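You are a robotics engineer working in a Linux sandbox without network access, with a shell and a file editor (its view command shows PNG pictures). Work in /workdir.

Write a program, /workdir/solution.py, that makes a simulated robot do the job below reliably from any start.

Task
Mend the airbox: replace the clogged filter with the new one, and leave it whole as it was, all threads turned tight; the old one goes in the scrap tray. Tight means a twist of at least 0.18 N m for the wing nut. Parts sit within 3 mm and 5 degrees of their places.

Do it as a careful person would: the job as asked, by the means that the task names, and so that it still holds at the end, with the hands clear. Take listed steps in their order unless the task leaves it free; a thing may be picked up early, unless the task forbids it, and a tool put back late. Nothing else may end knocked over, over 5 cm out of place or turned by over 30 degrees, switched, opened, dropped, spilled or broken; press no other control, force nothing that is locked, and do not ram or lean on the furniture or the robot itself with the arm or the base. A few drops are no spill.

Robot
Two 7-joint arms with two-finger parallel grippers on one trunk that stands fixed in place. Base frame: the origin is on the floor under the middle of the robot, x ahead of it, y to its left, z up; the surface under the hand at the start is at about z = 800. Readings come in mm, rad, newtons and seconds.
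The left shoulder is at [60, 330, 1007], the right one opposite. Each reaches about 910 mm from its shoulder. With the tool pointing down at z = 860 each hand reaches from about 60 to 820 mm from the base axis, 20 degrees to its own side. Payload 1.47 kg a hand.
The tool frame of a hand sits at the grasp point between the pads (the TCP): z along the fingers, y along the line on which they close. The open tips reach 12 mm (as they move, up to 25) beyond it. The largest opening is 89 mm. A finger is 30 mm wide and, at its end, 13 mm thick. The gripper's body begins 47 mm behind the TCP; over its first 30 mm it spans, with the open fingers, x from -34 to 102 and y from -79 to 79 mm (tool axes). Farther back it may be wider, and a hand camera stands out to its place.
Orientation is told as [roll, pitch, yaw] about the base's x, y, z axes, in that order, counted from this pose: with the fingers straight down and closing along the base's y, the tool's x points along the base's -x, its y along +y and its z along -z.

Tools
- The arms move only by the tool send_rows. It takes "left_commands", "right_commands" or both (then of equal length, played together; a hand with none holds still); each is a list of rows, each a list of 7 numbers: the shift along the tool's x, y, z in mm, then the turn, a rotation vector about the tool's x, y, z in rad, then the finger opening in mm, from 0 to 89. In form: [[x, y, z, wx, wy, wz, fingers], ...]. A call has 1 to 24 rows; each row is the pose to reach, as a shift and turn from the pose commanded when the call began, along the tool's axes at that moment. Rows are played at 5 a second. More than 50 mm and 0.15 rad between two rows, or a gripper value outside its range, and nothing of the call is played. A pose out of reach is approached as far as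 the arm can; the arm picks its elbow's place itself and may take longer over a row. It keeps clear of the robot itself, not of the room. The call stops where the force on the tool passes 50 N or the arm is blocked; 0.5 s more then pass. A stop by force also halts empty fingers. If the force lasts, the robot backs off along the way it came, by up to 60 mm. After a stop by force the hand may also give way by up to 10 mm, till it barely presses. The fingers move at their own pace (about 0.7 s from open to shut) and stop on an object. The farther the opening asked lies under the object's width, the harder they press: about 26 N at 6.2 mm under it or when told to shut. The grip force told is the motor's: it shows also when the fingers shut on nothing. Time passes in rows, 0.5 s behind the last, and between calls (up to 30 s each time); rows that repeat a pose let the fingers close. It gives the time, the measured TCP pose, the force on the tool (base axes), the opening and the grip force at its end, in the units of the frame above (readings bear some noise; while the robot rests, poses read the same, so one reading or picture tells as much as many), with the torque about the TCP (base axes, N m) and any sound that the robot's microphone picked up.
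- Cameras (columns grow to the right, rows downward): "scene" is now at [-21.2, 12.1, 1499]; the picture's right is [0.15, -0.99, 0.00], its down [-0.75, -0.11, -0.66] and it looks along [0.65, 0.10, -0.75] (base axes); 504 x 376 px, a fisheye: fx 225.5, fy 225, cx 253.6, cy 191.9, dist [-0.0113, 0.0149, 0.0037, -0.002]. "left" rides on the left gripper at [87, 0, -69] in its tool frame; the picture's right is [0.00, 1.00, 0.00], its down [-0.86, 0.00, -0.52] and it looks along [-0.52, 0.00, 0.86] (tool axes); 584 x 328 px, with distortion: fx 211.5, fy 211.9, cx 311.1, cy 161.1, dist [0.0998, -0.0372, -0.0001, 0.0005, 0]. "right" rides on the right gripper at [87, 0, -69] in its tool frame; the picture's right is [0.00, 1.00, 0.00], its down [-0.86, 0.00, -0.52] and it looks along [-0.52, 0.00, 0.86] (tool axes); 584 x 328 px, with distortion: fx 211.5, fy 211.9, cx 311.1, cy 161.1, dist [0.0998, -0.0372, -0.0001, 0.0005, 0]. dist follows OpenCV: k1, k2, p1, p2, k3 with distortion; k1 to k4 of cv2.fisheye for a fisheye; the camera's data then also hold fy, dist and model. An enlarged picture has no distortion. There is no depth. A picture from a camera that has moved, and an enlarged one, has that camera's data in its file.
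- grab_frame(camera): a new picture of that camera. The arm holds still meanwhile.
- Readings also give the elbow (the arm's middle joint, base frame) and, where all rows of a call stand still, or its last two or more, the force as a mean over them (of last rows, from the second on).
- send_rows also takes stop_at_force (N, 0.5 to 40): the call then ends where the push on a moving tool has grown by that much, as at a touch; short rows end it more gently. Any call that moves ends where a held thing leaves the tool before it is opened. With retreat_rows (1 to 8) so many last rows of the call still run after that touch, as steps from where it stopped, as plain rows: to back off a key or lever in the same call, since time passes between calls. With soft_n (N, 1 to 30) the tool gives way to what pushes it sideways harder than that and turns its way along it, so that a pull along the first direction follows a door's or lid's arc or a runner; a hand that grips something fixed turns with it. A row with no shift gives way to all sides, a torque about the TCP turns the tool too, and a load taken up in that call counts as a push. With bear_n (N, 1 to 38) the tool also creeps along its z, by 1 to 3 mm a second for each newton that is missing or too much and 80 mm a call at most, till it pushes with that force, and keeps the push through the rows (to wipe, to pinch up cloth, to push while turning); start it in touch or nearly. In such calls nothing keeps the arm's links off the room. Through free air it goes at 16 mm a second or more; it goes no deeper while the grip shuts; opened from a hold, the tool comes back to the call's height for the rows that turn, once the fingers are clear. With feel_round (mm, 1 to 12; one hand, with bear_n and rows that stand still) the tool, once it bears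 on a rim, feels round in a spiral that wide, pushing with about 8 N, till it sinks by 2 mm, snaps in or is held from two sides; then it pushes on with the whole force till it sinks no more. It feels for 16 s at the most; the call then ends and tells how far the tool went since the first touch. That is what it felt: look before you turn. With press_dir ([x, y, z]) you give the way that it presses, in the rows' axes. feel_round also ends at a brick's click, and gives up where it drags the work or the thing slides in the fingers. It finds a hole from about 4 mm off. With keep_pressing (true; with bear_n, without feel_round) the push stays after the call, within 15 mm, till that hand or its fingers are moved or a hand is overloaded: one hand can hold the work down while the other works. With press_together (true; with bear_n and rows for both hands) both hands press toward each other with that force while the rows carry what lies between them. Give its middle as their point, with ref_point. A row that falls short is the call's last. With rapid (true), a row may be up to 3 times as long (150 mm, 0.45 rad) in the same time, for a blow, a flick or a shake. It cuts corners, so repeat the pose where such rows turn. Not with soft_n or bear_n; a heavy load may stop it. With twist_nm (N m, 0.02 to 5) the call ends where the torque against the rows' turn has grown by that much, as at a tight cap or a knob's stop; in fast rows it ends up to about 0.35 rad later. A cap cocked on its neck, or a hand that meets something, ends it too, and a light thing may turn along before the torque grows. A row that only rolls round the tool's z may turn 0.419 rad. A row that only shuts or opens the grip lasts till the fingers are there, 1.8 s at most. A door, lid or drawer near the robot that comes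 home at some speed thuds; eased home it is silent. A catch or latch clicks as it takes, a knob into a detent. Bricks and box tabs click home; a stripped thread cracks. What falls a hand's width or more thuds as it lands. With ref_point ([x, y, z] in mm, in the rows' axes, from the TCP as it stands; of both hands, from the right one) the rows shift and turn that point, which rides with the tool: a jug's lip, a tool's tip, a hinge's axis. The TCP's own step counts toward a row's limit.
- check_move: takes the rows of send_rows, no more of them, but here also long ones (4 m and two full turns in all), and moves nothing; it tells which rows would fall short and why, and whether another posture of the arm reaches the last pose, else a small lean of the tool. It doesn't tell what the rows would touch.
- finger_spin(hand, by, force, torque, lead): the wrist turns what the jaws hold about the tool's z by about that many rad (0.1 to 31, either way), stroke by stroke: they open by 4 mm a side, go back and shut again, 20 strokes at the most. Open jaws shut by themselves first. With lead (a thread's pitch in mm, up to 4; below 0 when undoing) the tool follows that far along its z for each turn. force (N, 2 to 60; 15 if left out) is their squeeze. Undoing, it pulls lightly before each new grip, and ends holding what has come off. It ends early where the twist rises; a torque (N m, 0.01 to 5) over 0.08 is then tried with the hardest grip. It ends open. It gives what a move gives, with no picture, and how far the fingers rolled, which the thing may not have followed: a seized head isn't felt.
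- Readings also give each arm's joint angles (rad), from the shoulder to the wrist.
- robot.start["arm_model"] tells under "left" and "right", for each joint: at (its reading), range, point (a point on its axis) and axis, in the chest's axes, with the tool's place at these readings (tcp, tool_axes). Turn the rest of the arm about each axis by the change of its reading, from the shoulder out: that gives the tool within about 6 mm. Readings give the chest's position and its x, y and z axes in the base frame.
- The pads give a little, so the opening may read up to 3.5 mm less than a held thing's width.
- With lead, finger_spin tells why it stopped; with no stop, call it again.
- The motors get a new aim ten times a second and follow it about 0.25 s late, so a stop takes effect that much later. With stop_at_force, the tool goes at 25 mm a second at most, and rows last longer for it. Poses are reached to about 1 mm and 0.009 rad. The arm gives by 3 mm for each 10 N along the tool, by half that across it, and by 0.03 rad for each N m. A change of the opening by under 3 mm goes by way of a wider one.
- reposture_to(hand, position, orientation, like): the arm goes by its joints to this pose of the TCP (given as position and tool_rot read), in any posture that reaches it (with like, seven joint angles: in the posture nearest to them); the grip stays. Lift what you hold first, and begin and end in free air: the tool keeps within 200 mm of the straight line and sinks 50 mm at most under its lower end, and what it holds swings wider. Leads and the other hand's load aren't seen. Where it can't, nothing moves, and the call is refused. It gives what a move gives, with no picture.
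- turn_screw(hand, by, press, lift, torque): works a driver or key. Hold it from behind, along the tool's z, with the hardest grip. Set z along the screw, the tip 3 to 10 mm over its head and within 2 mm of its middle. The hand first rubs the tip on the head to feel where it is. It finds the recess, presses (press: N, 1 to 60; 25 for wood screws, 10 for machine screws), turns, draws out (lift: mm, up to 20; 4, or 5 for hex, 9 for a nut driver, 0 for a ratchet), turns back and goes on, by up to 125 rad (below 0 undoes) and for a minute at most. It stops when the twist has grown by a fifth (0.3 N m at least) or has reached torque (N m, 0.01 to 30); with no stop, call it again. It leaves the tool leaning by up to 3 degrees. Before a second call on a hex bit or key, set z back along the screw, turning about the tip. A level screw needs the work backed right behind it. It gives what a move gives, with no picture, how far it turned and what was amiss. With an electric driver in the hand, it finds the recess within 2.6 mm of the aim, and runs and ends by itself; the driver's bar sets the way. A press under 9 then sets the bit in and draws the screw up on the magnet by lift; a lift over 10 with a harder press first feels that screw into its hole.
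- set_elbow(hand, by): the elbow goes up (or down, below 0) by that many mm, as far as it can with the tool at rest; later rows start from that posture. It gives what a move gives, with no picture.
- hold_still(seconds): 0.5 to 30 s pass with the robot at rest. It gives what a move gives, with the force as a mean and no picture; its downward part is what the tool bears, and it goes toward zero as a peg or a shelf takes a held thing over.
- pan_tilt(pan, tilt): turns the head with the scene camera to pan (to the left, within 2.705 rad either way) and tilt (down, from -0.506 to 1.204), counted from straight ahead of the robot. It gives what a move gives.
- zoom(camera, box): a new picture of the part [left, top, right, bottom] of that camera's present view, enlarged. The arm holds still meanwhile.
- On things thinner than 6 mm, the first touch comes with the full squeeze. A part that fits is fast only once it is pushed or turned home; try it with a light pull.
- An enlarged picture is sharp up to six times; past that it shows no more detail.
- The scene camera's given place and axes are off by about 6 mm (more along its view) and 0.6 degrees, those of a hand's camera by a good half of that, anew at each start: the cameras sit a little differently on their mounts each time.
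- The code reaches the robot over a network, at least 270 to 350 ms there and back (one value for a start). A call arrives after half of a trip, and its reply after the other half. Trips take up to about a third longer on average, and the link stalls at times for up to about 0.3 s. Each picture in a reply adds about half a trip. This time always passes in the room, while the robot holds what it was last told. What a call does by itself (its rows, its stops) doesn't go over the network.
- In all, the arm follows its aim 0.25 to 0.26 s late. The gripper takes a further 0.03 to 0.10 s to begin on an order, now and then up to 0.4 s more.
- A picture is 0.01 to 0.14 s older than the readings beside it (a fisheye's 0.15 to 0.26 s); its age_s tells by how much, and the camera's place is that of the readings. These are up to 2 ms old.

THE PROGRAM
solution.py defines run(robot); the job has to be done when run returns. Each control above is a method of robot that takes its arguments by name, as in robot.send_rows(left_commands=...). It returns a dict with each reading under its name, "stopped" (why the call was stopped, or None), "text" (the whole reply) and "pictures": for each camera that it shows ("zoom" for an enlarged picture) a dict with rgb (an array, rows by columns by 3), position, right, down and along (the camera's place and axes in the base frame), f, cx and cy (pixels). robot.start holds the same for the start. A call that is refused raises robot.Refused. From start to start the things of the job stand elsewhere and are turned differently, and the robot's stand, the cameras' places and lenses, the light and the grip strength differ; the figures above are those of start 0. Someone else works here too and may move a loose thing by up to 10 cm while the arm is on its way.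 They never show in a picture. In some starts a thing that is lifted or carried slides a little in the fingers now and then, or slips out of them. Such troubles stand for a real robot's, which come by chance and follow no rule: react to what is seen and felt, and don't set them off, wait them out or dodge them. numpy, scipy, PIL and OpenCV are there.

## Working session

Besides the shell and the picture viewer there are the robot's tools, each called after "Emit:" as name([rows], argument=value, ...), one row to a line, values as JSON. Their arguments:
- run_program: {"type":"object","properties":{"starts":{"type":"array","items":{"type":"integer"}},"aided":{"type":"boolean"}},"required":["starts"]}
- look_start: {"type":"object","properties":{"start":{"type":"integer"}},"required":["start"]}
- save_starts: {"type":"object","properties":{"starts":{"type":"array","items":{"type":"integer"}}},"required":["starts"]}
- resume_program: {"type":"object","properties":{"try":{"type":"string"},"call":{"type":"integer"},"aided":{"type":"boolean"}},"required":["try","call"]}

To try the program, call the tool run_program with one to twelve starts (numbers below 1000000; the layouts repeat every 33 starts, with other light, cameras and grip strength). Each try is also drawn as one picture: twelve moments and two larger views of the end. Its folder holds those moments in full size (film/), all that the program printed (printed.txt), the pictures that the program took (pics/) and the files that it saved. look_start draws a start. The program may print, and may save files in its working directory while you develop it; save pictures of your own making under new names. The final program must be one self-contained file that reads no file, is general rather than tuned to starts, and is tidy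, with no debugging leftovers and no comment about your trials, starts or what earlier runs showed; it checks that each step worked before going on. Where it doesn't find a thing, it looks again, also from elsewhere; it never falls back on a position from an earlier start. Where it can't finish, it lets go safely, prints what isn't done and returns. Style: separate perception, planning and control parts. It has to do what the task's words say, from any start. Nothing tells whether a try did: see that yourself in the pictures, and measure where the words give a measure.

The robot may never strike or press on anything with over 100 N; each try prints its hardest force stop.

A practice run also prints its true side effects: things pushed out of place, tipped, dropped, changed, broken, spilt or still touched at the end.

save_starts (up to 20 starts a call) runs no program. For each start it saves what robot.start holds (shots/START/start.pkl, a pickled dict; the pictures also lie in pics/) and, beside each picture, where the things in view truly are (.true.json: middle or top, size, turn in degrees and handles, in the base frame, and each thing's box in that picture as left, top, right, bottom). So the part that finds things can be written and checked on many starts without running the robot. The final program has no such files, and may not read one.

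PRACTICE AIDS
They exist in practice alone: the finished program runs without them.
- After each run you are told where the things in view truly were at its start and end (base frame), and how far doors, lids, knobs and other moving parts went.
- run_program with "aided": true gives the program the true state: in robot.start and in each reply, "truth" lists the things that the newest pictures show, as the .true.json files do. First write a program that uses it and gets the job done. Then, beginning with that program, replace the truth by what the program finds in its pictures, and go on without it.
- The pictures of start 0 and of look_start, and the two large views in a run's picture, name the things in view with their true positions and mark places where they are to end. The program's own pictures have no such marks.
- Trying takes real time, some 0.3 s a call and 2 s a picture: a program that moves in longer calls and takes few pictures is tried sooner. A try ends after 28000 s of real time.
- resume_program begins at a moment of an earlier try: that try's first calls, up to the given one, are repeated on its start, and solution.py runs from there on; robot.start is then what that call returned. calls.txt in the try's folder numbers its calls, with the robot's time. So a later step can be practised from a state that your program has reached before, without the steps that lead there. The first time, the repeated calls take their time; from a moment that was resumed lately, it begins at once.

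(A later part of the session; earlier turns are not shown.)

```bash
            arm.follow([at_height(self.at_rest(frame) @ hold, arm.aim[2, 3])])
        arm.set_grip(max(grip.width - 15, 0))
        if abs(arm.opening - grip.width + 0.5) > 3.5:
            arm.set_grip(grip.opening)
            raise Astray(f"the fingers didn't close on the {part.name}")
        self.in_hand = part
        return hold

    def carry_along(self, part, route, **options):
        """Moves with a part in hand; raises Astray where it has slipped out."""
        whole = self.arm.follow(route, **options)
        self.check_hold(part)
        return whole

    def check_hold(self, part):
        if self.arm.opening < GRIPS[part].width - 5:
            self.bench.places[part] = at_height(self.arm.aim, self.bench.box[2, 3])
            raise Astray(f"the {part.name} slipped out of the fingers")

    def see_hold(self, part, hold):
        seen = self.lookout.in_hand(self.arm, part, hold)
        return hold if seen is None else seen

    def put(self, part, hold, places):
        """Carries the held part to one of the places, sets it down by feel and lets go."""
        arm, bench = self.arm, self.bench
        for _ in range(5):
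            goal, route = self.planner.choose_place(part, arm.aim, hold, places(arm.aim @ inverse(hold)))
            if goal is None:
                raise Trouble(f"no way to put the {part.name} where it belongs")
            if bench.on_stud(arm.aim @ inverse(hold)) and arm.aim[2, 3] < route[0][2, 3] - 12:
                if not self.carry_along(part, [raised(arm.aim, 10)], pace=4, stop_at_force=12):
                    raise Trouble(f"the {part.name} doesn't come off")
            self.carry_along(part, route, pace=26)
            hold = self.see_hold(part, hold)
            if self.fit(part, hold, goal) if bench.on_stud(goal) else self.set_down(part, hold, goal):
                break
        else:
            raise Trouble(f"can't set the {part.name} down")
        bench.places[part] = goal
        arm.set_grip(GRIPS[part].opening)
        self.in_hand = None
        arm.follow([raised(arm.aim, part.height - GRIPS[part].floor + 14)], pace=20)
        arm.settle(at_height(goal @ hold, arm.aim[2, 3]))

    def foot_height(self, hold):
        return (self.arm.measured @ inverse(hold))[2, 3] - self.bench.box[2, 3]

    def set_down(self, part, hold, goal):
        """Lowers the held part onto the bench or into the tray; tells whether it stands there."""
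        arm, bench = self.arm, self.bench
        if part is OLD_FILTER:
            before = bench.places[TRAY]
            now = self.lookout.measure(arm, TRAY, before, reach=115, slack=(9, 9, 1, 0, 0))
            bench.places[TRAY] = before if now is None else self.at_rest(now)
            if apart(before, bench.places[TRAY]) > 12:
                return False
        self.carry_along(part, [at_height(goal @ hold, arm.aim[2, 3])])
        touched = self.lower(raised(goal @ hold, -8), force=3, gently=16)
        self.check_hold(part)
        if touched and self.foot_height(hold) < goal[2, 3] - bench.box[2, 3] + 6:
            return True
        if touched and abs(self.foot_height(self.see_hold(part, hold)) - goal[2, 3] + bench.box[2, 3]) < 6:
            return True
        bench.bad_spots.append(goal)
        return False

    def fit(self, part, hold, goal):
        """Lowers the held part over the stud, feeling round for the hole; tells whether it went on."""
        arm, first_touch, seat = self.arm, self.FIRST_TOUCH[part], self.SEATS[part]
        offsets = [np.zeros(3)] + [radius * heading(2 * np.pi * index / count)
                                   for radius, count in ((1.3, 5), (2.6, 9)) for index in range(count)]
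        self.carry_along(part, [at_height(goal @ hold, arm.aim[2, 3])])
        for offset in offsets:
            tool = shifted(goal @ hold, offset)
            above = raised(tool, first_touch + 5 - seat)
            self.carry_along(part, [above], pace=12)
            arm.settle(above)
            self.lower(raised(tool, -5), gently=first_touch + 10 - seat)
            self.check_hold(part)
            if seat + 3 < self.foot_height(hold) < first_touch - 9:
                self.lower(raised(tool, -5), force=9, gently=99)
            if self.foot_height(hold) < max(seat + 3, first_touch - 9):
                return True
            self.carry_along(part, [at_height(arm.aim, above[2, 3])], pace=12)
            hold = self.see_hold(part, hold)
            if self.foot_height(hold) < first_touch:
                return False
        return False

    def park(self, part):
        bench = self.bench
        self.bring(part, lambda frame: self.planner.free_spots(part, yaw_of(frame)),
                   lambda frame: apart(frame, bench.box) > 70 + part.radius and tilt_of(frame) < 0.2
                   and frame[2, 3] < bench.box[2, 3] + 5 and not self.in_tray(frame))

    def in_tray(self, frame):
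        x, y, z = carry(inverse(self.bench.places[TRAY]), frame[:3, 3])
        return abs(x) < 55 and abs(y) < 45 and z < 9

    def scrap(self, part):
        def places(frame):
            tray = self.bench.places[TRAY]
            return [Place(upright(carry(tray, (x, y, 4)), yaw_of(frame)), 1.5 * np.hypot(x, y))
                    for x, y in ((0, 0), (20, 0), (-20, 0), (0, 12), (0, -12))]

        self.bring(part, places, self.in_tray)

    def seat(self, part):
        seat = self.bench.seat(self.SEATS[part])
        tolerance = 0.2 if part is NUT else 0.045

        def places(frame):
            return [Place(seat @ upright((0, 0, 0), 0 if part is COVER else yaw_of(frame)))]

        self.bring(part, places, lambda frame: apart(frame, seat) < 3 and abs(frame[2, 3] - seat[2, 3]) < 2.5
                   and tilt_of(frame) < tolerance)

    # ---- turning the nut

    def go_to_nut(self, height):
        """Puts the open fingers round the nut, along its wings. Gives the nut's height as seen."""
        arm, bench = self.arm, self.bench
        for wind in (0.0, 1.2, -1.2):
            self.look_from(carry(bench.box, 110 * UP), 60, wind)
            nut = self.lookout.measure(arm, NUT, bench.seat(height), reach=3, slack=(1, 1, 3, 0.02, 0.02))
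            if nut is not None and apart(nut, bench.box) < 4:
                break
        else:
            raise Astray("the wing nut isn't on the stud")
        middle = arm.reach.spin_for(bench.box[:3, 3], 0)
        spin = middle + wrap(yaw_of(nut) - middle, np.pi)
        tool = bench.seat(height, spin) @ grasp(NUT)
        bench.places[NUT] = bench.seat(height, spin)
        self.travel(raised(tool, 25), GRIPS[NUT].opening)
        arm.settle(raised(tool, 25))
        if self.lower(tool, force=5, gently=0):
            raise Trouble("the fingers can't get round the wing nut")

    def stroke(self, angle, press=0.0, **options):
        """Grips the nut and turns it along its thread; above 0 undoes. Tells whether it turned all the way."""
        count = 1 + int(abs(angle) / 0.4)
        rows = [[0, 0, 0, 0, 0, 0, 0]] * 2 + [[0, 0, press, 0, 0, 0, 0]] * bool(press)
        rows += [[0, 0, press - PITCH * part / (2 * np.pi), 0, 0, -part, 0]
                 for part in np.linspace(0, angle, count + 1)[1:]]
        whole = self.arm.send(rows + rows[-1:], **options)
        if abs(self.arm.opening - GRIPS[NUT].width) > 4:
            raise Astray("the fingers don't hold the wing nut by its hub")
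        return whole

    def wind_back(self, angle, rise=0.0):
        """Opens the fingers and turns them back for the next stroke."""
        opening = GRIPS[NUT].opening
        rows = [[0, 0, -rise, 0, 0, -part, opening] for part in np.linspace(0, angle, 2 + int(abs(angle) / 0.4))]
        self.arm.send([[0, 0, 0, 0, 0, 0, opening]] * (abs(rise) > 0) + rows)

    def nut_is_free(self):
        """Pulls lightly at the held nut."""
        self.arm.send([[0, 0, -4.5, 0, 0, 0, 0]] * 4)
        free = self.arm.force[2] > -2.8
        self.arm.send([[0, 0, 4.5, 0, 0, 0, 0]])
        return free

    def unscrew(self):
        arm, bench = self.arm, self.bench
        self.go_to_nut(NUT_SEAT)
        top = bench.box[2, 3] + NUT_LOOSE + grasp(NUT)[2, 3]
        for count in range(40):
            self.stroke(np.pi / 2 - arm.reach.wind(arm.aim))
            if (count % 4 == 3 or arm.aim[2, 3] > top - 0.4) and self.nut_is_free():
                bench.places[NUT] = bench.seat(NUT_LOOSE, spin_and_lean(arm.aim)[0] - 0.3)
                arm.set_grip(GRIPS[NUT].opening)
                return
            self.wind_back(-np.pi, rise=min(0, top - arm.aim[2, 3]))
        raise Trouble("the wing nut doesn't come loose")

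    def screw_tight(self):
        arm = self.arm
        self.go_to_nut(NUT_LOOSE)
        self.stroke(-np.pi / 2 - arm.reach.wind(arm.aim), press=1.2)
        self.wind_back(np.pi, rise=1.2)
        for attempt in range(6):
            press = 1.2 + 0.3 * attempt
            self.stroke(-np.pi, press=press)
            self.wind_back(np.pi, rise=press)
            arm.set_grip(0)
            if not self.nut_is_free():
                break
        else:
            raise Astray("the wing nut's thread doesn't catch")
        for _ in range(30):
            if not self.stroke(-np.pi / 2 - arm.reach.wind(arm.aim), twist_nm=0.22) and self.pull_tight():
                arm.set_grip(GRIPS[NUT].opening)
                return
            self.wind_back(np.pi)
        raise Trouble("the wing nut doesn't get tight")

    def pull_tight(self):
        """Turns on in small steps, reading the twist; False where the wrist has to go back first."""
        arm = self.arm
        while arm.reach.wind(arm.aim) > -2.5:
            arm.send([[0, 0, 0, 0, 0, 0.11, 0]] * 3)
            if arm.torque[2] > TIGHT:
                arm.send([[0, 0, 0, 0, 0, 0.02, 0]] * 3)
                if arm.torque[2] > TIGHT - 0.05:
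                    return True
        return False

    # ---- the job

    def remove_nut(self):
        self.unscrew()
        self.park(NUT)

    def refit_nut(self):
        self.seat(NUT)
        self.screw_tight()
        self.arm.follow([raised(self.arm.aim, 35)])

    def let_go(self):
        """Sets down whatever is held and takes the hand clear."""
        arm = self.arm
        if arm is None:
            return
        if self.in_hand:
            self.lower(at_height(arm.aim, self.bench.box[2, 3] + 20), force=3)
        arm.set_grip(min(arm.opening + 24, 89))
        arm.follow([raised(arm.aim, 50)])
        self.look_from(self.bench.box[:3, 3], 290, tilt=0.4)


def run(robot):
    mechanic = Mechanic(robot)
    steps = [("find the things", mechanic.get_ready),
             ("take off the wing nut", mechanic.remove_nut),
             ("take off the cover", lambda: mechanic.park(COVER)),
             ("put the clogged filter in the scrap tray", lambda: mechanic.scrap(OLD_FILTER)),
             ("put in the new filter", lambda: mechanic.seat(NEW_FILTER)),
             ("put the cover back", lambda: mechanic.seat(COVER)),
             ("put the wing nut back and turn it tight", mechanic.refit_nut)]
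    for index, (_, step) in enumerate(steps):
        try:
            step()
        except (Trouble, robot.Refused) as trouble:
            print(f"Stopped: {trouble}. Not done: {'; '.join(name for name, _ in steps[index:])}.")
            break
    else:
        print("The airbox is mended.")
    mechanic.let_go()
EOF
cd /workdir && cat > hook.py <<'EOF'

# ---------------- development hook (never in the final file)
import pickle as _pk, time as _tm
np.set_printoptions(precision=2,suppress=True,linewidth=220)
_S=dict(t=0,truth={},n=0,call=0,depth=0,tt={})
_NAMES={'wing nut':'wing nut','cover':'grey airbox cover','new filter':'new filter','clogged filter':'clogged filter','scrap tray':'scrap tray'}
def _ps(T): return 'None' if T is None else '[%.1f %.1f %.1f y%.0f t%.1f]'%(*T[:3,3],np.degrees(yaw_of(T)),np.degrees(tilt_of(T)))
def _tr(part):
    t=_S['truth'].get(_NAMES.get(part.name))
    return '' if t is None else 'TRUE[%d %d %d y%d t%d]@%d'%(*t['centre'][:2],t['foot_top_z'][0],t['yaw'],t['tilt'],_S['tt'][t['name']])
def _log(*a): print('%3d %5.1f'%(_S['call'],_S['t']),' '*_S['depth'],*a,flush=True)
class _Proxy:
    def __init__(s,r): s._r=r; s.start=r.start; s.Refused=r.Refused
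    def __getattr__(s,n):
        f=getattr(s._r,n)
        def g(**k):
            try: r=f(**k)
            except s.Refused as e: _log('REFUSED',n,e); raise
            _S['call']+=1; _S['t']=r.get('time_s',_S['t'])
            for t in r.get('truth',[]):
                if 'centre' in t:
                    o=_S['truth'].get(t['name'])
                    if o and t['name'] in _NAMES.values() and _S.get('held')!=t['name'] and np.linalg.norm(np.subtract(o['centre'],t['centre']))>6: _log('JUMP',t['name'],o['centre'],'->',t['centre'],'tilt',t['tilt'])
                    _S['truth'][t['name']]=t; _S['tt'][t['name']]=_S['call']
            x=[l for l in r['text'].split('\n') if any(w in l for w in('out of reach','sound','heard','thud','click','crack'))]
            st=r.get('stopped')
            if st and 'changed by as much' in st: st=None
            if st or x: _log('!',n,(st or '')[:150],x or '')
            return r
        return g
def _wrap(cls,name,after=None,before=None):
    f=getattr(cls,name); static=isinstance(cls.__dict__[name],staticmethod)
    def g(*a,**k):
        if before: before(*a,**k)
        _S['depth']+=1
        try: r=f(*a,**k)
        except Trouble as e:
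            if not getattr(e,'told',0): e.told=1; _log('EXC',name,type(e).__name__,e)
            raise
        finally: _S['depth']-=1
        if after: after(r,*a,**k)
        return r
    setattr(cls,name,staticmethod(g) if static else g)
def _save(v,arm,*a,**k):
    _S['n']+=1; _S['view']=v
    _pk.dump(dict(picture={**v.picture,'rgb':cv2.imencode('.png',v.picture['rgb'])[1]},frame=v.frame,tool=arm.aim,measured=arm.measured,opening=arm.opening,truth=dict(_S['truth']),things=[(p.name,f) for p,f in _S['m'].bench.places.items()],box=_S['m'].bench.box),open('v%03d.pkl'%_S['call'],'wb'))
_wrap(Arm,'close_up',_save); _wrap(Arm,'overview',_save)
_wrap(Lookout,'measure',lambda r,s,arm,p,g,**k:_log('measure',p.name,_ps(r),'%.2f'%(likeness(_S['view'],p,g if r is None else r,s.bench.things(p))[0]),'guess',_ps(g),_tr(p)))
_wrap(Lookout,'in_hand',lambda r,arm,p,h:_log('in_hand',p.name,*(['None'] if r is None else ['d',inverse(r)[:3,3]-inverse(h)[:3,3],'rot',np.degrees(Rotation.from_matrix(r[:3,:3].T@h[:3,:3]).as_rotvec()),_ps(arm.aim@inverse(r)),'%.2f'%likeness(_S['view'],p,arm.aim@inverse(r))[0]]),'open',arm.opening,_tr(p)))
_wrap(Lookout,'find_all',lambda r,s,a:_log('found',_ps(s.bench.box),[(p.name,_ps(f)) for p,f in s.bench.places.items()]))
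_cal=calibrate
def calibrate(mount,tools,seen,box,bench):
    m,b=_cal(mount,tools,seen,box,bench)
    if len(tools)>=8: _S['cal']=(inverse(mount)@m,[carry(t@m@s,95*UP)-carry(b,95*UP) for t,s in zip(tools,seen)])
    return m,b
_wrap(Mechanic,'survey',lambda r,s:_log('survey',s.arm.side,_ps(s.bench.box),_tr(COVER),'mount',*([_S['cal'][0][:3,3],'res',np.array(_S['cal'][1]).T.round(1).tolist()] if 'cal' in _S else []),'edges',[(round(np.degrees(np.arctan2(o[1],o[0]))),int(d)) for o,d in s.bench.edges],'q',s.arm.joints))
_wrap(Mechanic,'find',lambda r,s,p:_log('find',p.name,_ps(s.bench.places[p]),_tr(p)))
def _take(r,s,p,pl):
    _S['held']=_NAMES[p.name]; _log('TOOK',p.name,'tilt %.0f wind %.1f stretch %.2f'%(180-np.degrees(tilt_of(r)),s.arm.reach.wind(s.arm.aim),s.arm.reach.stretch(s.arm.aim)),'open',s.arm.opening,'F',s.arm.force,'q',s.arm.joints)
_wrap(Mechanic,'take',_take)
def _put(r,s,p,*a): _S['held']=None; _log('PUT',p.name,_ps(s.bench.places[p]),_tr(p))
_wrap(Mechanic,'put',_put)
_wrap(Mechanic,'lower',lambda r,s,t,**k:r and _log('touch z %.1f of %.1f'%(s.arm.measured[2,3],t[2,3]),'F',s.arm.force,_tr(s.in_hand) if s.in_hand else ''))
_wrap(Mechanic,'stroke',lambda r,s,a,**k:_log('stroke %.2f z %.1f'%(a,s.arm.aim[2,3]),r,'open',s.arm.opening,'F',s.arm.force,'T',s.arm.torque[2],_tr(NUT)))
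_wrap(Mechanic,'nut_is_free',lambda r,s:_log('free',r))
_wrap(Mechanic,'pull_tight',lambda r,s:_log('tight',r,s.arm.torque,s.arm.force,_tr(NUT)))
_init=Mechanic.__init__
def _i(s,robot): _S['m']=s; _init(s,robot)
Mechanic.__init__=_i
_run=run
def run(robot):
    t=_tm.process_time(); _run(_Proxy(robot)); _log('END cpu %.0f'%(_tm.process_time()-t),[_tr(p) for p in(NUT,COVER,NEW_FILTER,OLD_FILTER,TRAY)])
EOF
cat > mk.sh <<'EOF'
cd /workdir; cat src/[a-z]_*.py > solution.py; [ "$1" = final ] || cat hook.py >> solution.py; python3 -c "import ast;ast.parse(open('/workdir/solution.py').read())"; python3 -m pyflakes solution.py 2>/dev/null; wc -l solution.py
EOF
bash mk.sh
cat > t7.py <<'EOF'
from dev import *
AM=load('arm_model.pkl')
from multiprocessing import Pool
def f(s):
    d,V,th=shot(s); b=Bench(); c=th['grey airbox cover']; t0=time.time()
    b.box=upright((*c['centre'][:2],800),np.radians(c['yaw']))
    tr=th.get('scrap tray') or {4:dict(centre=[610,160],yaw=-70),22:dict(centre=[541,-280],yaw=-100),28:dict(centre=[522,-300],yaw=-100),30:dict(centre=[574,-160],yaw=-120)}[s]
    b.places={NEW_FILTER:upright((*th['new filter']['centre'][:2],800)),TRAY:upright((*tr['centre'][:2],800),np.radians(tr['yaw'])),COVER:b.seat(31),OLD_FILTER:b.seat(30),NUT:b.seat(114,1.0)}
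    b.edges=[(heading(np.radians(c['yaw']-90)),136.)]; b.views=V[1:]
    R={h:Reach(AM[h],np.array([0,0,1007.])) for h in('left','right')}
    h=min(R,key=lambda h:max(np.array([np.linalg.norm((x[:3,3]-R[h].shoulder)[:2]) for x in(b.box,b.places[NEW_FILTER],b.places[TRAY])])/(660,830,790)))
    P=Planner(R[h],b); o=f'{s:2d} {h[0]} '
    park=lambda p:(lambda fr:P.free_spots(p,yaw_of(fr)))
    seat=lambda p,z:(lambda fr:[Place(b.seat(z,0 if p is COVER else yaw_of(fr)))])
    for p,pl in((NUT,park(NUT)),(COVER,park(COVER)),(OLD_FILTER,lambda fr:[Place(upright(carry(b.places[TRAY],(0,0,4)),yaw_of(fr)))]),(NEW_FILTER,seat(NEW_FILTER,30)),(COVER,seat(COVER,31)),(NUT,seat(NUT,114))):
        fr=b.places[p]; hold=P.choose_grasp(p,fr,pl(fr))
        if hold is None: o+='| NO '+p.name; break
        goal,route=P.choose_place(p,fr@hold,hold,pl(fr)); b.places[p]=goal
        uv=carry(inverse(b.box),goal[:3,3])
        o+='| t%2.0f w%4.1f>%4.1f '%(180-np.degrees(tilt_of(hold)),R[h].wind(fr@hold),R[h].wind(goal@hold))+('(%d,%d) '%(uv[1],-uv[0]) if p in(NUT,COVER) and abs(uv[:2]).max()>5 else '')
    return o+'%.0fs'%(time.time()-t0)
if __name__=='__main__':
    R=Reach(AM['left'],np.array([0,0,1007.])); print(vars(R)); print(vars(Reach(AM['right'],np.array([0,0,1007.]))))
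    T=pose((649.4,128,934),tool_rotation(2.661)); print(R.stretch(T),np.round(R.posture(T),2),'real 0.304 0.559 0.038 1.372 -0.023 1.215 -0.138')
    for o in Pool(2).imap(f,range(33)): print(o,flush=True)
EOF
export OMP_NUM_THREADS=1 OPENBLAS_NUM_THREADS=1; time python3 t7.py
```

```text
1470 solution.py
{'shoulder': array([  60.,  330., 1007.]), 'behind': np.float64(246.81073), 'aside': np.float64(75.95232098443077), 'length': np.float64(648.8755988727917), 'first_sense': np.float64(-1.0), 'last_sense': np.float64(1.0)}
{'shoulder': array([  60., -330., 1007.]), 'behind': np.float64(246.81069000000002), 'aside': np.float64(76.05376147308431), 'length': np.float64(648.7858280577686), 'first_sense': np.float64(1.0), 'last_sense': np.float64(-1.0)}
0.8846802939483192 [ 0.33  0.44  0.    1.62  0.    1.2  -0.15] real 0.304 0.559 0.038 1.372 -0.023 1.215 -0.138
 0 l | t 0 w 1.3> 1.2 (-29,111) | t20 w 0.3> 0.5 (131,-61) | t 0 w 1.1> 1.4 | t20 w 0.0> 0.1 | t20 w 0.5> 0.3 | t 0 w 1.2> 1.3 3s
 1 l | t 0 w-1.6>-0.9 (94,-65) | t10 w-0.7>-0.9 (88,126) | t 0 w 1.4> 1.7 | t 0 w-0.2> 0.0 | t10 w-0.9>-0.7 | t 0 w-0.9>-1.0 4s
 2 l | t 0 w-1.6>-1.0 (95,-44) | t 0 w 0.0>-0.2 (-57,122) | t 0 w 1.4> 1.7 | t10 w-1.0>-0.7 | t 0 w-0.2> 0.0 | t 0 w-1.0>-1.0 3s
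 3 l | t 0 w-1.7>-1.6 (-29,-111) | t10 w-0.1> 0.0 (131,-61) | t 0 w 1.5> 1.8 | t10 w-0.9>-0.6 | t10 w 0.0>-0.1 | t 0 w-1.6>-1.7 3s
 4 l | t 0 w 1.0> 1.3 (-18,103) | t 0 w 1.5> 1.6 (172,-30) | t 0 w 2.1> 2.4 | t 0 w-1.0>-0.8 | t 0 w 1.6> 1.5 | t 0 w 1.3> 1.5 5s
 5 l | t 0 w 0.9> 0.3 (108,39) | t 0 w 1.5> 1.7 (183,-66) | t 0 w 0.5> 0.9 | t 0 w-0.4>-0.1 | t 0 w 1.7> 1.5 | t 0 w 0.3> 0.4 5s
 6 l | t 0 w 1.3> 1.2 (-29,111) | t10 w 0.3> 0.6 (116,-116) | t 0 w 1.1> 1.5 | t60 w 0.4> 0.6 | t10 w 0.6> 0.3 | t 0 w 1.2> 1.3 3s
 7 l | t 0 w 0.7> 1.0 (-18,103) | t 0 w 1.0> 1.2 (142,-82) | t 0 w 1.3> 1.8 | t 0 w 0.2> 0.2 | t 0 w 1.2> 1.0 | t 0 w 1.0> 1.2 5s
 8 l | t 0 w-1.7>-1.0 (95,-44) | t20 w-0.0>-0.1 (131,61) | t 0 w 1.5> 1.9 | t 0 w-1.0>-0.8 | t20 w-0.1>-0.0 | t 0 w-1.0>-1.1 3s
 9 l | t 0 w-1.8>-1.7 (-52,-113) | t20 w 0.6> 0.8 (140,-65) | t 0 w 1.4> 1.7 | t10 w-0.4>-0.2 | t20 w 0.8> 0.6 | t 0 w-1.7>-1.8 3s
10 l | t 0 w-1.7>-0.4 (-37,-140) | t20 w-0.0>-0.1 (131,61) | t 0 w 1.8> 2.1 | t 0 w 0.0> 0.2 | t20 w-0.1>-0.0 | t 0 w-0.4>-0.6 3s
11 l | t 0 w-1.7>-1.1 (95,-44) | t20 w 0.1> 0.1 (126,88) | t 0 w 1.5> 1.8 | t 0 w-0.3>-0.1 | t20 w 0.1> 0.1 | t 0 w-1.1>-1.2 2s
12 l | t 0 w 0.9> 0.7 (57,99) | t 0 w 1.0> 1.2 (125,-72) | t 0 w 1.5> 2.1 | t 0 w-1.5>-1.4 | t 0 w 1.2> 1.0 | t 0 w 0.7> 0.9 5s
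13 l | t 0 w 1.4> 1.2 (-10,114) | t 0 w-0.1> 0.1 (-32,-120) | t 0 w 1.7> 2.1 | t40 w 0.5> 0.7 | t 0 w 0.1>-0.1 | t 0 w 1.2> 1.4 3s
14 r | t 0 w 0.5>-0.9 (124,-10) | t 0 w 1.0> 1.3 (137,-137) | t 0 w-0.0> 0.0 | t30 w-0.1>-0.0 | t 0 w 1.3> 1.0 | t 0 w-0.9>-1.1 3s
15 r | t 0 w 0.5> 0.2 (149,-40) | t20 w 0.2> 0.1 (-37,140) | t 0 w-0.0> 0.2 | t20 w-0.5>-0.5 | t20 w 0.1> 0.2 | t 0 w 0.2>-0.1 2s
16 r | t 0 w 0.5>-0.9 (124,-10) | t 0 w 1.3> 1.7 (176,-82) | t 0 w 0.3> 0.5 | t10 w-0.0>-0.0 | t 0 w 1.7> 1.3 | t 0 w-0.9>-1.1 3s
17 l | t 0 w-1.7>-1.6 (-52,-113) | t20 w-0.6>-0.5 (149,-40) | t 0 w 1.5> 1.8 | t 0 w-2.0>-1.7 | t20 w-0.5>-0.6 | t 0 w-1.6>-1.7 2s
18 l | t 0 w-1.7>-1.6 (27,-101) | t20 w-0.6>-0.5 (149,-40) | t 0 w 1.2> 1.6 | t10 w-0.8>-0.6 | t20 w-0.5>-0.6 | t 0 w-1.6>-1.7 3s
19 l | t 0 w 1.5> 1.3 (-10,114) | t 0 w-0.1> 0.1 (-57,-122) | t 0 w 1.5> 1.9 | t 0 w-0.1>-0.1 | t 0 w 0.1>-0.1 | t 0 w 1.3> 1.5 5s
20 r | t 0 w 0.5>-0.4 (113,52) | t 0 w-0.0>-0.0 (-37,-140) | t 0 w 0.8> 1.1 | t60 w 0.4> 0.5 | t 0 w-0.0>-0.0 | t 0 w-0.4>-0.6 4s
21 l | t 0 w-1.6>-1.4 (-29,-111) | t10 w 0.0> 0.2 (113,-52) | t 0 w 1.6> 2.0 | t 0 w-0.9>-0.7 | t10 w 0.2> 0.0 | t 0 w-1.4>-1.6 3s
22 r | t 0 w-2.5>-1.8 (95,-44) | t 0 w 0.1> 0.1 (-57,-122) | t 0 w 0.7> 0.9 | t30 w 0.2> 0.4 | t 0 w 0.1> 0.1 | t 0 w-1.8>-2.0 3s
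23 r | t 0 w 0.5> 0.2 (149,-40) | t 0 w-0.0>-0.1 (-57,-122) | t 0 w 0.5> 0.8 | t20 w-0.1>-0.3 | t 0 w-0.1>-0.0 | t 0 w 0.2>-0.1 3s
24 l | t 0 w 1.4> 1.2 (-10,114) | t 0 w-0.1> 0.1 (-32,-120) | t 0 w 1.5> 1.8 | t10 w-0.1>-0.1 | t 0 w 0.1>-0.1 | t 0 w 1.2> 1.4 3s
25 l | t 0 w-1.6>-1.5 (-10,-114) | t 0 w-0.0>-0.2 (-57,122) | t20 w 0.2> 0.5 | t20 w-0.2>-0.0 | t 0 w-0.2>-0.0 | t 0 w-1.5>-1.6 3s
26 l | t 0 w 1.4> 1.2 (-29,111) | t10 w-0.1> 0.0 (131,-61) | t 0 w 1.2> 1.5 | t30 w 0.5> 0.7 | t10 w 0.0>-0.1 | t 0 w 1.2> 1.4 3s
27 l | t 0 w-2.2>-1.4 (18,-103) | t 0 w-1.1>-1.3 (125,72) | t 0 w 1.5> 2.1 | t 0 w-0.8>-0.3 | t 0 w-1.3>-1.1 | t 0 w-1.4>-1.7 5s
28 l | t 0 w 1.7> 1.5 (-29,111) | t10 w-0.1> 0.1 (-32,-120) | t30 w 0.2> 0.4 | t60 w 0.9> 1.2 | t10 w 0.1>-0.1 | t 0 w 1.5> 1.7 3s
29 l | t 0 w 1.6> 1.4 (-29,111) | t 0 w-0.2>-0.0 (-57,-122) | t10 w 0.3> 0.6 | t 0 w-1.9>-1.5 | t 0 w-0.0>-0.2 | t 0 w 1.4> 1.6 3s
30 l | t 0 w-1.6>-2.5 (-29,-111) | t 0 w-0.0>-0.2 (-61,131) | t20 w 0.2> 0.5 | t20 w-0.2>-0.0 | t 0 w-0.2>-0.0 | t 0 w-2.5>-2.2 3s
31 l | t 0 w 1.5> 1.3 (-29,111) | t10 w 0.5> 0.7 (88,-126) | t 0 w 1.0> 1.4 | t30 w-0.1>-0.0 | t10 w 0.7> 0.5 | t 0 w 1.3> 1.5 3s
32 l | t 0 w 0.9> 1.1 (-18,103) | t 0 w-1.1>-1.3 (125,72) | t 0 w 1.8> 2.2 | t 0 w-2.3>-1.9 | t 0 w-1.3>-1.1 | t 0 w 1.1> 1.5 5s
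real	0m59.116s
user	1m51.997s
sys	0m1.546s
```

```bash
cd /workdir && ls && wc -l src/* hook.py && cat mk.sh && cat src/a_geom.py src/b_shapes.py
```

```text
an1.py
an2.py
arm_model.pkl
dev.py
exp.py
hook.py
kin.py
lib0.py
mk.sh
mont.py
pics
pr.sh
runs
shots
solution.py
src
start0
t1.py
t2.py
t3.py
t4.py
t5.py
t6.py
t7.py
tab.py
tab2.py
v
   85 src/a_geom.py
  157 src/b_shapes.py
  299 src/c_percept.py
  241 src/d_plan.py
  616 src/e_control.py
   72 hook.py
 1470 total
cd /workdir; cat src/[a-z]_*.py > solution.py; [ "$1" = final ] || cat hook.py >> solution.py; python3 -c "import ast;ast.parse(open('/workdir/solution.py').read())"; python3 -m pyflakes solution.py 2>/dev/null; wc -l solution.py
"""Mend the airbox: nut off, cover off, change the filter, cover on, nut tight.

The parts of this file, in order: geometry, shapes, perception, planning, control.
Lengths are in mm, angles in rad. A pose is a 4 x 4 matrix in the robot's base frame.
"""
import itertools
from dataclasses import dataclass
from functools import cached_property

import cv2
import numpy as np
from scipy.ndimage import map_coordinates, maximum_filter
from scipy.optimize import least_squares
from scipy.spatial.transform import Rotation

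# ================================================================ geometry

UP = np.array([0.0, 0.0, 1.0])
FINGERS_DOWN = np.diag([-1.0, 1.0, -1.0])


def pose(position=(0, 0, 0), rotation=np.eye(3)):
    matrix = np.eye(4)
    matrix[:3, :3], matrix[:3, 3] = rotation, position
    return matrix


def turn(vector):
    return Rotation.from_rotvec(np.asarray(vector, float)).as_matrix()


def upright(position, yaw=0.0):
    return pose(position, turn(yaw * UP))


def shifted(frame, shift):
    return pose(shift) @ frame


def raised(frame, height):
    return shifted(frame, height * UP)


def at_height(frame, z):
    return raised(frame, z - frame[2, 3])


def inverse(frame):
    return pose(-frame[:3, :3].T @ frame[:3, 3], frame[:3, :3].T)


def carry(frame, points):
    return np.asarray(points, float) @ frame[:3, :3].T + frame[:3, 3]


def turn_between(start, end):
    """The rotation vector from one pose to another, in the first one's axes."""
    return Rotation.from_matrix(start[:3, :3].T @ end[:3, :3]).as_rotvec()


def yaw_of(frame):
    return np.arctan2(frame[1, 0], frame[0, 0])


def tilt_of(frame):
    return np.arccos(np.clip(frame[2, 2], -1, 1))


def apart(first, second):
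    """The level distance between two poses."""
    return np.linalg.norm(first[:2, 3] - second[:2, 3])


def wrap(angle, period=2 * np.pi):
    return (angle + period / 2) % period - period / 2


def heading(angle):
    return np.stack([np.cos(angle), np.sin(angle), np.zeros_like(angle)], -1)


def unit(vectors):
    return vectors / (np.linalg.norm(vectors, axis=-1, keepdims=True) + 1e-9)


# ================================================================ shapes

class Solid:
    """An outline in the x-z plane, turned about z or, with a half width, drawn out along y."""

    CELL = 0.25

    def __init__(self, outline, half_width=None, colour=None, frame=np.eye(4), step=3.0):
        self.outline = np.array(outline, float)
        self.half_width, self.colour, self.frame, self.step = half_width, colour, frame, step
        self.corner = self.outline.min(0) - 1
        cells = np.round((self.outline - self.corner) / self.CELL).astype(np.int32)
        self.section = cv2.fillPoly(np.zeros(cells.max(0)[::-1] + 5, np.uint8), [cells], 1)
        self.sides = list(zip(self.outline, np.roll(self.outline, -1, 0)))

    def moved(self, frame):
        return Solid(self.outline, self.half_width, self.colour, frame @ self.frame, self.step)

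    def holds(self, points):
        x, y, z = np.moveaxis(carry(inverse(self.frame), points), -1, 0)
        across = np.hypot(x, y) if self.half_width is None else x
        column = np.clip((across - self.corner[0]) / self.CELL + 0.5, 0, self.section.shape[1] - 1)
        row = np.clip((z - self.corner[1]) / self.CELL + 0.5, 0, self.section.shape[0] - 1)
        inside = self.section[row.astype(int), column.astype(int)] > 0
        return inside if self.half_width is None else inside & (abs(y) < self.half_width)

    def _line(self, start, end):
        start, end = np.array(start), np.array(end)
        count = int(np.linalg.norm(end - start) / self.step)
        share = (np.arange(count)[:, None] + 0.5) / max(count, 1)
        return start + share * (end - start), np.tile(unit(end - start), (count, 1))

    def _ring(self, radius, z):
        angles = np.linspace(0, 2 * np.pi, max(12, int(2 * np.pi * radius / self.step)), endpoint=False)
        return radius * heading(angles) + z * UP, heading(angles + np.pi / 2)

    @cached_property
    def _creases(self):
        lines, w = [], self.half_width
        for (x0, z0), (x1, z1) in self.sides:
            if w is not None:
                lines += [self._line((x0, y, z0), (x1, y, z1)) for y in (-w, w)]
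                lines.append(self._line((x0, -w, z0), (x0, w, z0)))
            elif x0 > 0:
                lines.append(self._ring(x0, z0))
        return lines

    def edges(self, eye):
        """Points and directions of the creases, and of the contour as seen from the eye."""
        eye = carry(inverse(self.frame), eye)
        lines, distance = list(self._creases), np.hypot(*eye[:2])
        for (x0, z0), (x1, z1) in self.sides:
            if self.half_width is None and x0 == x1 and z1 > z0 and distance > x0:
                angles = np.arctan2(eye[1], eye[0]) + np.arccos(x0 / distance) * np.array([-1, 1])
                lines += [self._line(side + z0 * UP, side + z1 * UP) for side in x0 * heading(angles)]
        points, directions = map(np.concatenate, zip(*lines))
        return carry(self.frame, points), directions @ self.frame[:3, :3].T

    @cached_property
    def skin(self):
        """Points spread evenly over the faces."""
        points = []
        for (x0, z0), (x1, z1) in self.sides:
            for x, _, z in self._line((x0, 0, z0), (x1, 0, z1))[0][1::2]:
                if self.half_width is not None:
                    points.append(self._line((x, -self.half_width, z), (x, self.half_width, z))[0][1::2])
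                elif x > 0:
                    points.append(self._ring(x, z)[0][::2])
        return carry(self.frame, np.concatenate(points + [np.zeros((0, 3))]))


def block(x, y, z, frame=np.eye(4), **options):
    """A box between two bounds along each axis."""
    outline = [(x[0], z[0]), (x[1], z[0]), (x[1], z[1]), (x[0], z[1])]
    return Solid(outline, (y[1] - y[0]) / 2, frame=frame @ pose((0, np.mean(y), 0)), **options)


def tube(radius, bore, low, high, **options):
    return Solid([(bore, low), (radius, low), (radius, high), (bore, high)], **options)


@dataclass(eq=False)
class Part:
    """A thing of the job. Its frame lies in the middle of its foot, with z up."""
    name: str
    solids: list
    radius: float
    height: float
    period: float = 0.0         # the turn about z after which it looks the same; 0 when round

    def holds(self, points):
        inside = np.zeros(points.shape[:-1], bool)
        near = (np.hypot(points[..., 0], points[..., 1]) < self.radius + 2) & (points[..., 2] < self.height + 1)
        inside[near] = np.any([solid.holds(points[near]) for solid in self.solids], 0)
        return inside

    def edges(self, eye):
        return map(np.concatenate, zip(*[solid.edges(eye) for solid in self.solids]))

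    @cached_property
    def cloud(self):
        return np.concatenate([next(self.edges(UP))] + [solid.skin for solid in self.solids])

    def skins(self):
        """(colour's name, points of that colour)"""
        return [(name, np.concatenate([solid.skin for solid in self.solids if solid.colour == name]))
                for name in sorted({solid.colour for solid in self.solids} - {None})]


def filter_solids(pleats):
    return [tube(28, 15, 0, 4.2, colour="red"), tube(28, 15, 53.8, 58, colour="red"),
            tube(27.5, 16, 4.2, 53.8, colour=pleats)]


def assembly(name, *pieces):
    """One part made of (part, height of its foot) on a common axis; the first one gives its width."""
    solids = [solid.moved(pose(z * UP)) for part, z in pieces for solid in part.solids]
    return Part(name, solids, pieces[0][0].radius, max(part.height + z for part, z in pieces),
                max(part.period for part, _ in pieces))


HALF_TURN = upright((0, 0, 0), np.pi)
WING = Solid([(7, 1.6), (13.9, 2.9), (18.3, 10.7), (18.3, 18), (12.2, 18), (7, 9.3)], 1.5, step=1.2)
HUB = Solid([(3.9, 0), (7.5, 0), (7.5, 8.5), (7.1, 9), (3.9, 9)], colour="grey", step=1.2)
NUT = Part("wing nut", [HUB, WING, WING.moved(HALF_TURN)], 19, 18, np.pi)
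COVER = Part("cover", [Solid([(3.9, 0), (41.8, 0), (41.8, 56.4), (38.4, 60.9), (18.3, 60.9), (18.3, 75.8), (17.1, 77),
                              (3.9, 77)], colour="grey")], 42, 77)
NEW_FILTER = Part("new filter", filter_solids("yellow"), 28, 58)
OLD_FILTER = Part("clogged filter", filter_solids(None), 28, 58)
STUD = Part("stud", [Solid([(0, 40), (2.9, 40), (2.9, 120.3), (1.9, 121.6), (0, 121.6)], step=1.2)], 3, 122)
BASE = Part("airbox", [block((-62, 62), (-50, 50), (0, 8), colour="red", step=4),
                       Solid([(0, 18), (46.2, 18), (46.2, 36.5), (43.5, 36.5), (43.5, 30), (0, 30)], step=4)],
            80, 37, np.pi)
TRAY = Part("scrap tray", [block((-69, 69), (-59, 59), (0, 4), colour="yellow", step=8)]
            + [block(x, y, (0, 30), frame, colour="yellow", step=8) for frame in (np.eye(4), HALF_TURN)
               for x, y in (((70, 75), (-60, 60)), ((-70, 70), (60, 65)))], 99, 30, np.pi)

FILTER_SEAT, COVER_SEAT, NUT_SEAT = 30.0, 31.0, 108.0       # heights of their feet above the bench
NUT_LOOSE = 114.0                                           # where the nut rests on the thread's start
OPEN_BOX = assembly("airbox", (BASE, 0), (STUD, 0))
CLOSED_BOX = assembly("airbox", (BASE, 0), (STUD, 0), (COVER, COVER_SEAT))
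BOX_FITTINGS = Part("inlet and bolts", [block((-12, 12), (-74, 74), (0, 32)), block((-60, 60), (-48, 48), (0, 15))],
                    80, 32)


def finger_tip(opening):
    """How far the finger tips reach beyond the TCP: they swing on links."""
    return np.sqrt(55 ** 2 - (opening / 2 - 9) ** 2) - 30


def fingers(opening):
    """What of the gripper hides things from its camera, in the tool's frame."""
    tip, side = finger_tip(opening), opening / 2
    pieces = (((-16, 16), (side, side + 9), (tip - 45, tip + 1)), ((-17, 17), (side + 3, side + 24), (-60, tip - 14)))
    return Part("fingers", [block(*piece, frame) for piece in pieces for frame in (np.eye(4), HALF_TURN)], 75, 26)
```

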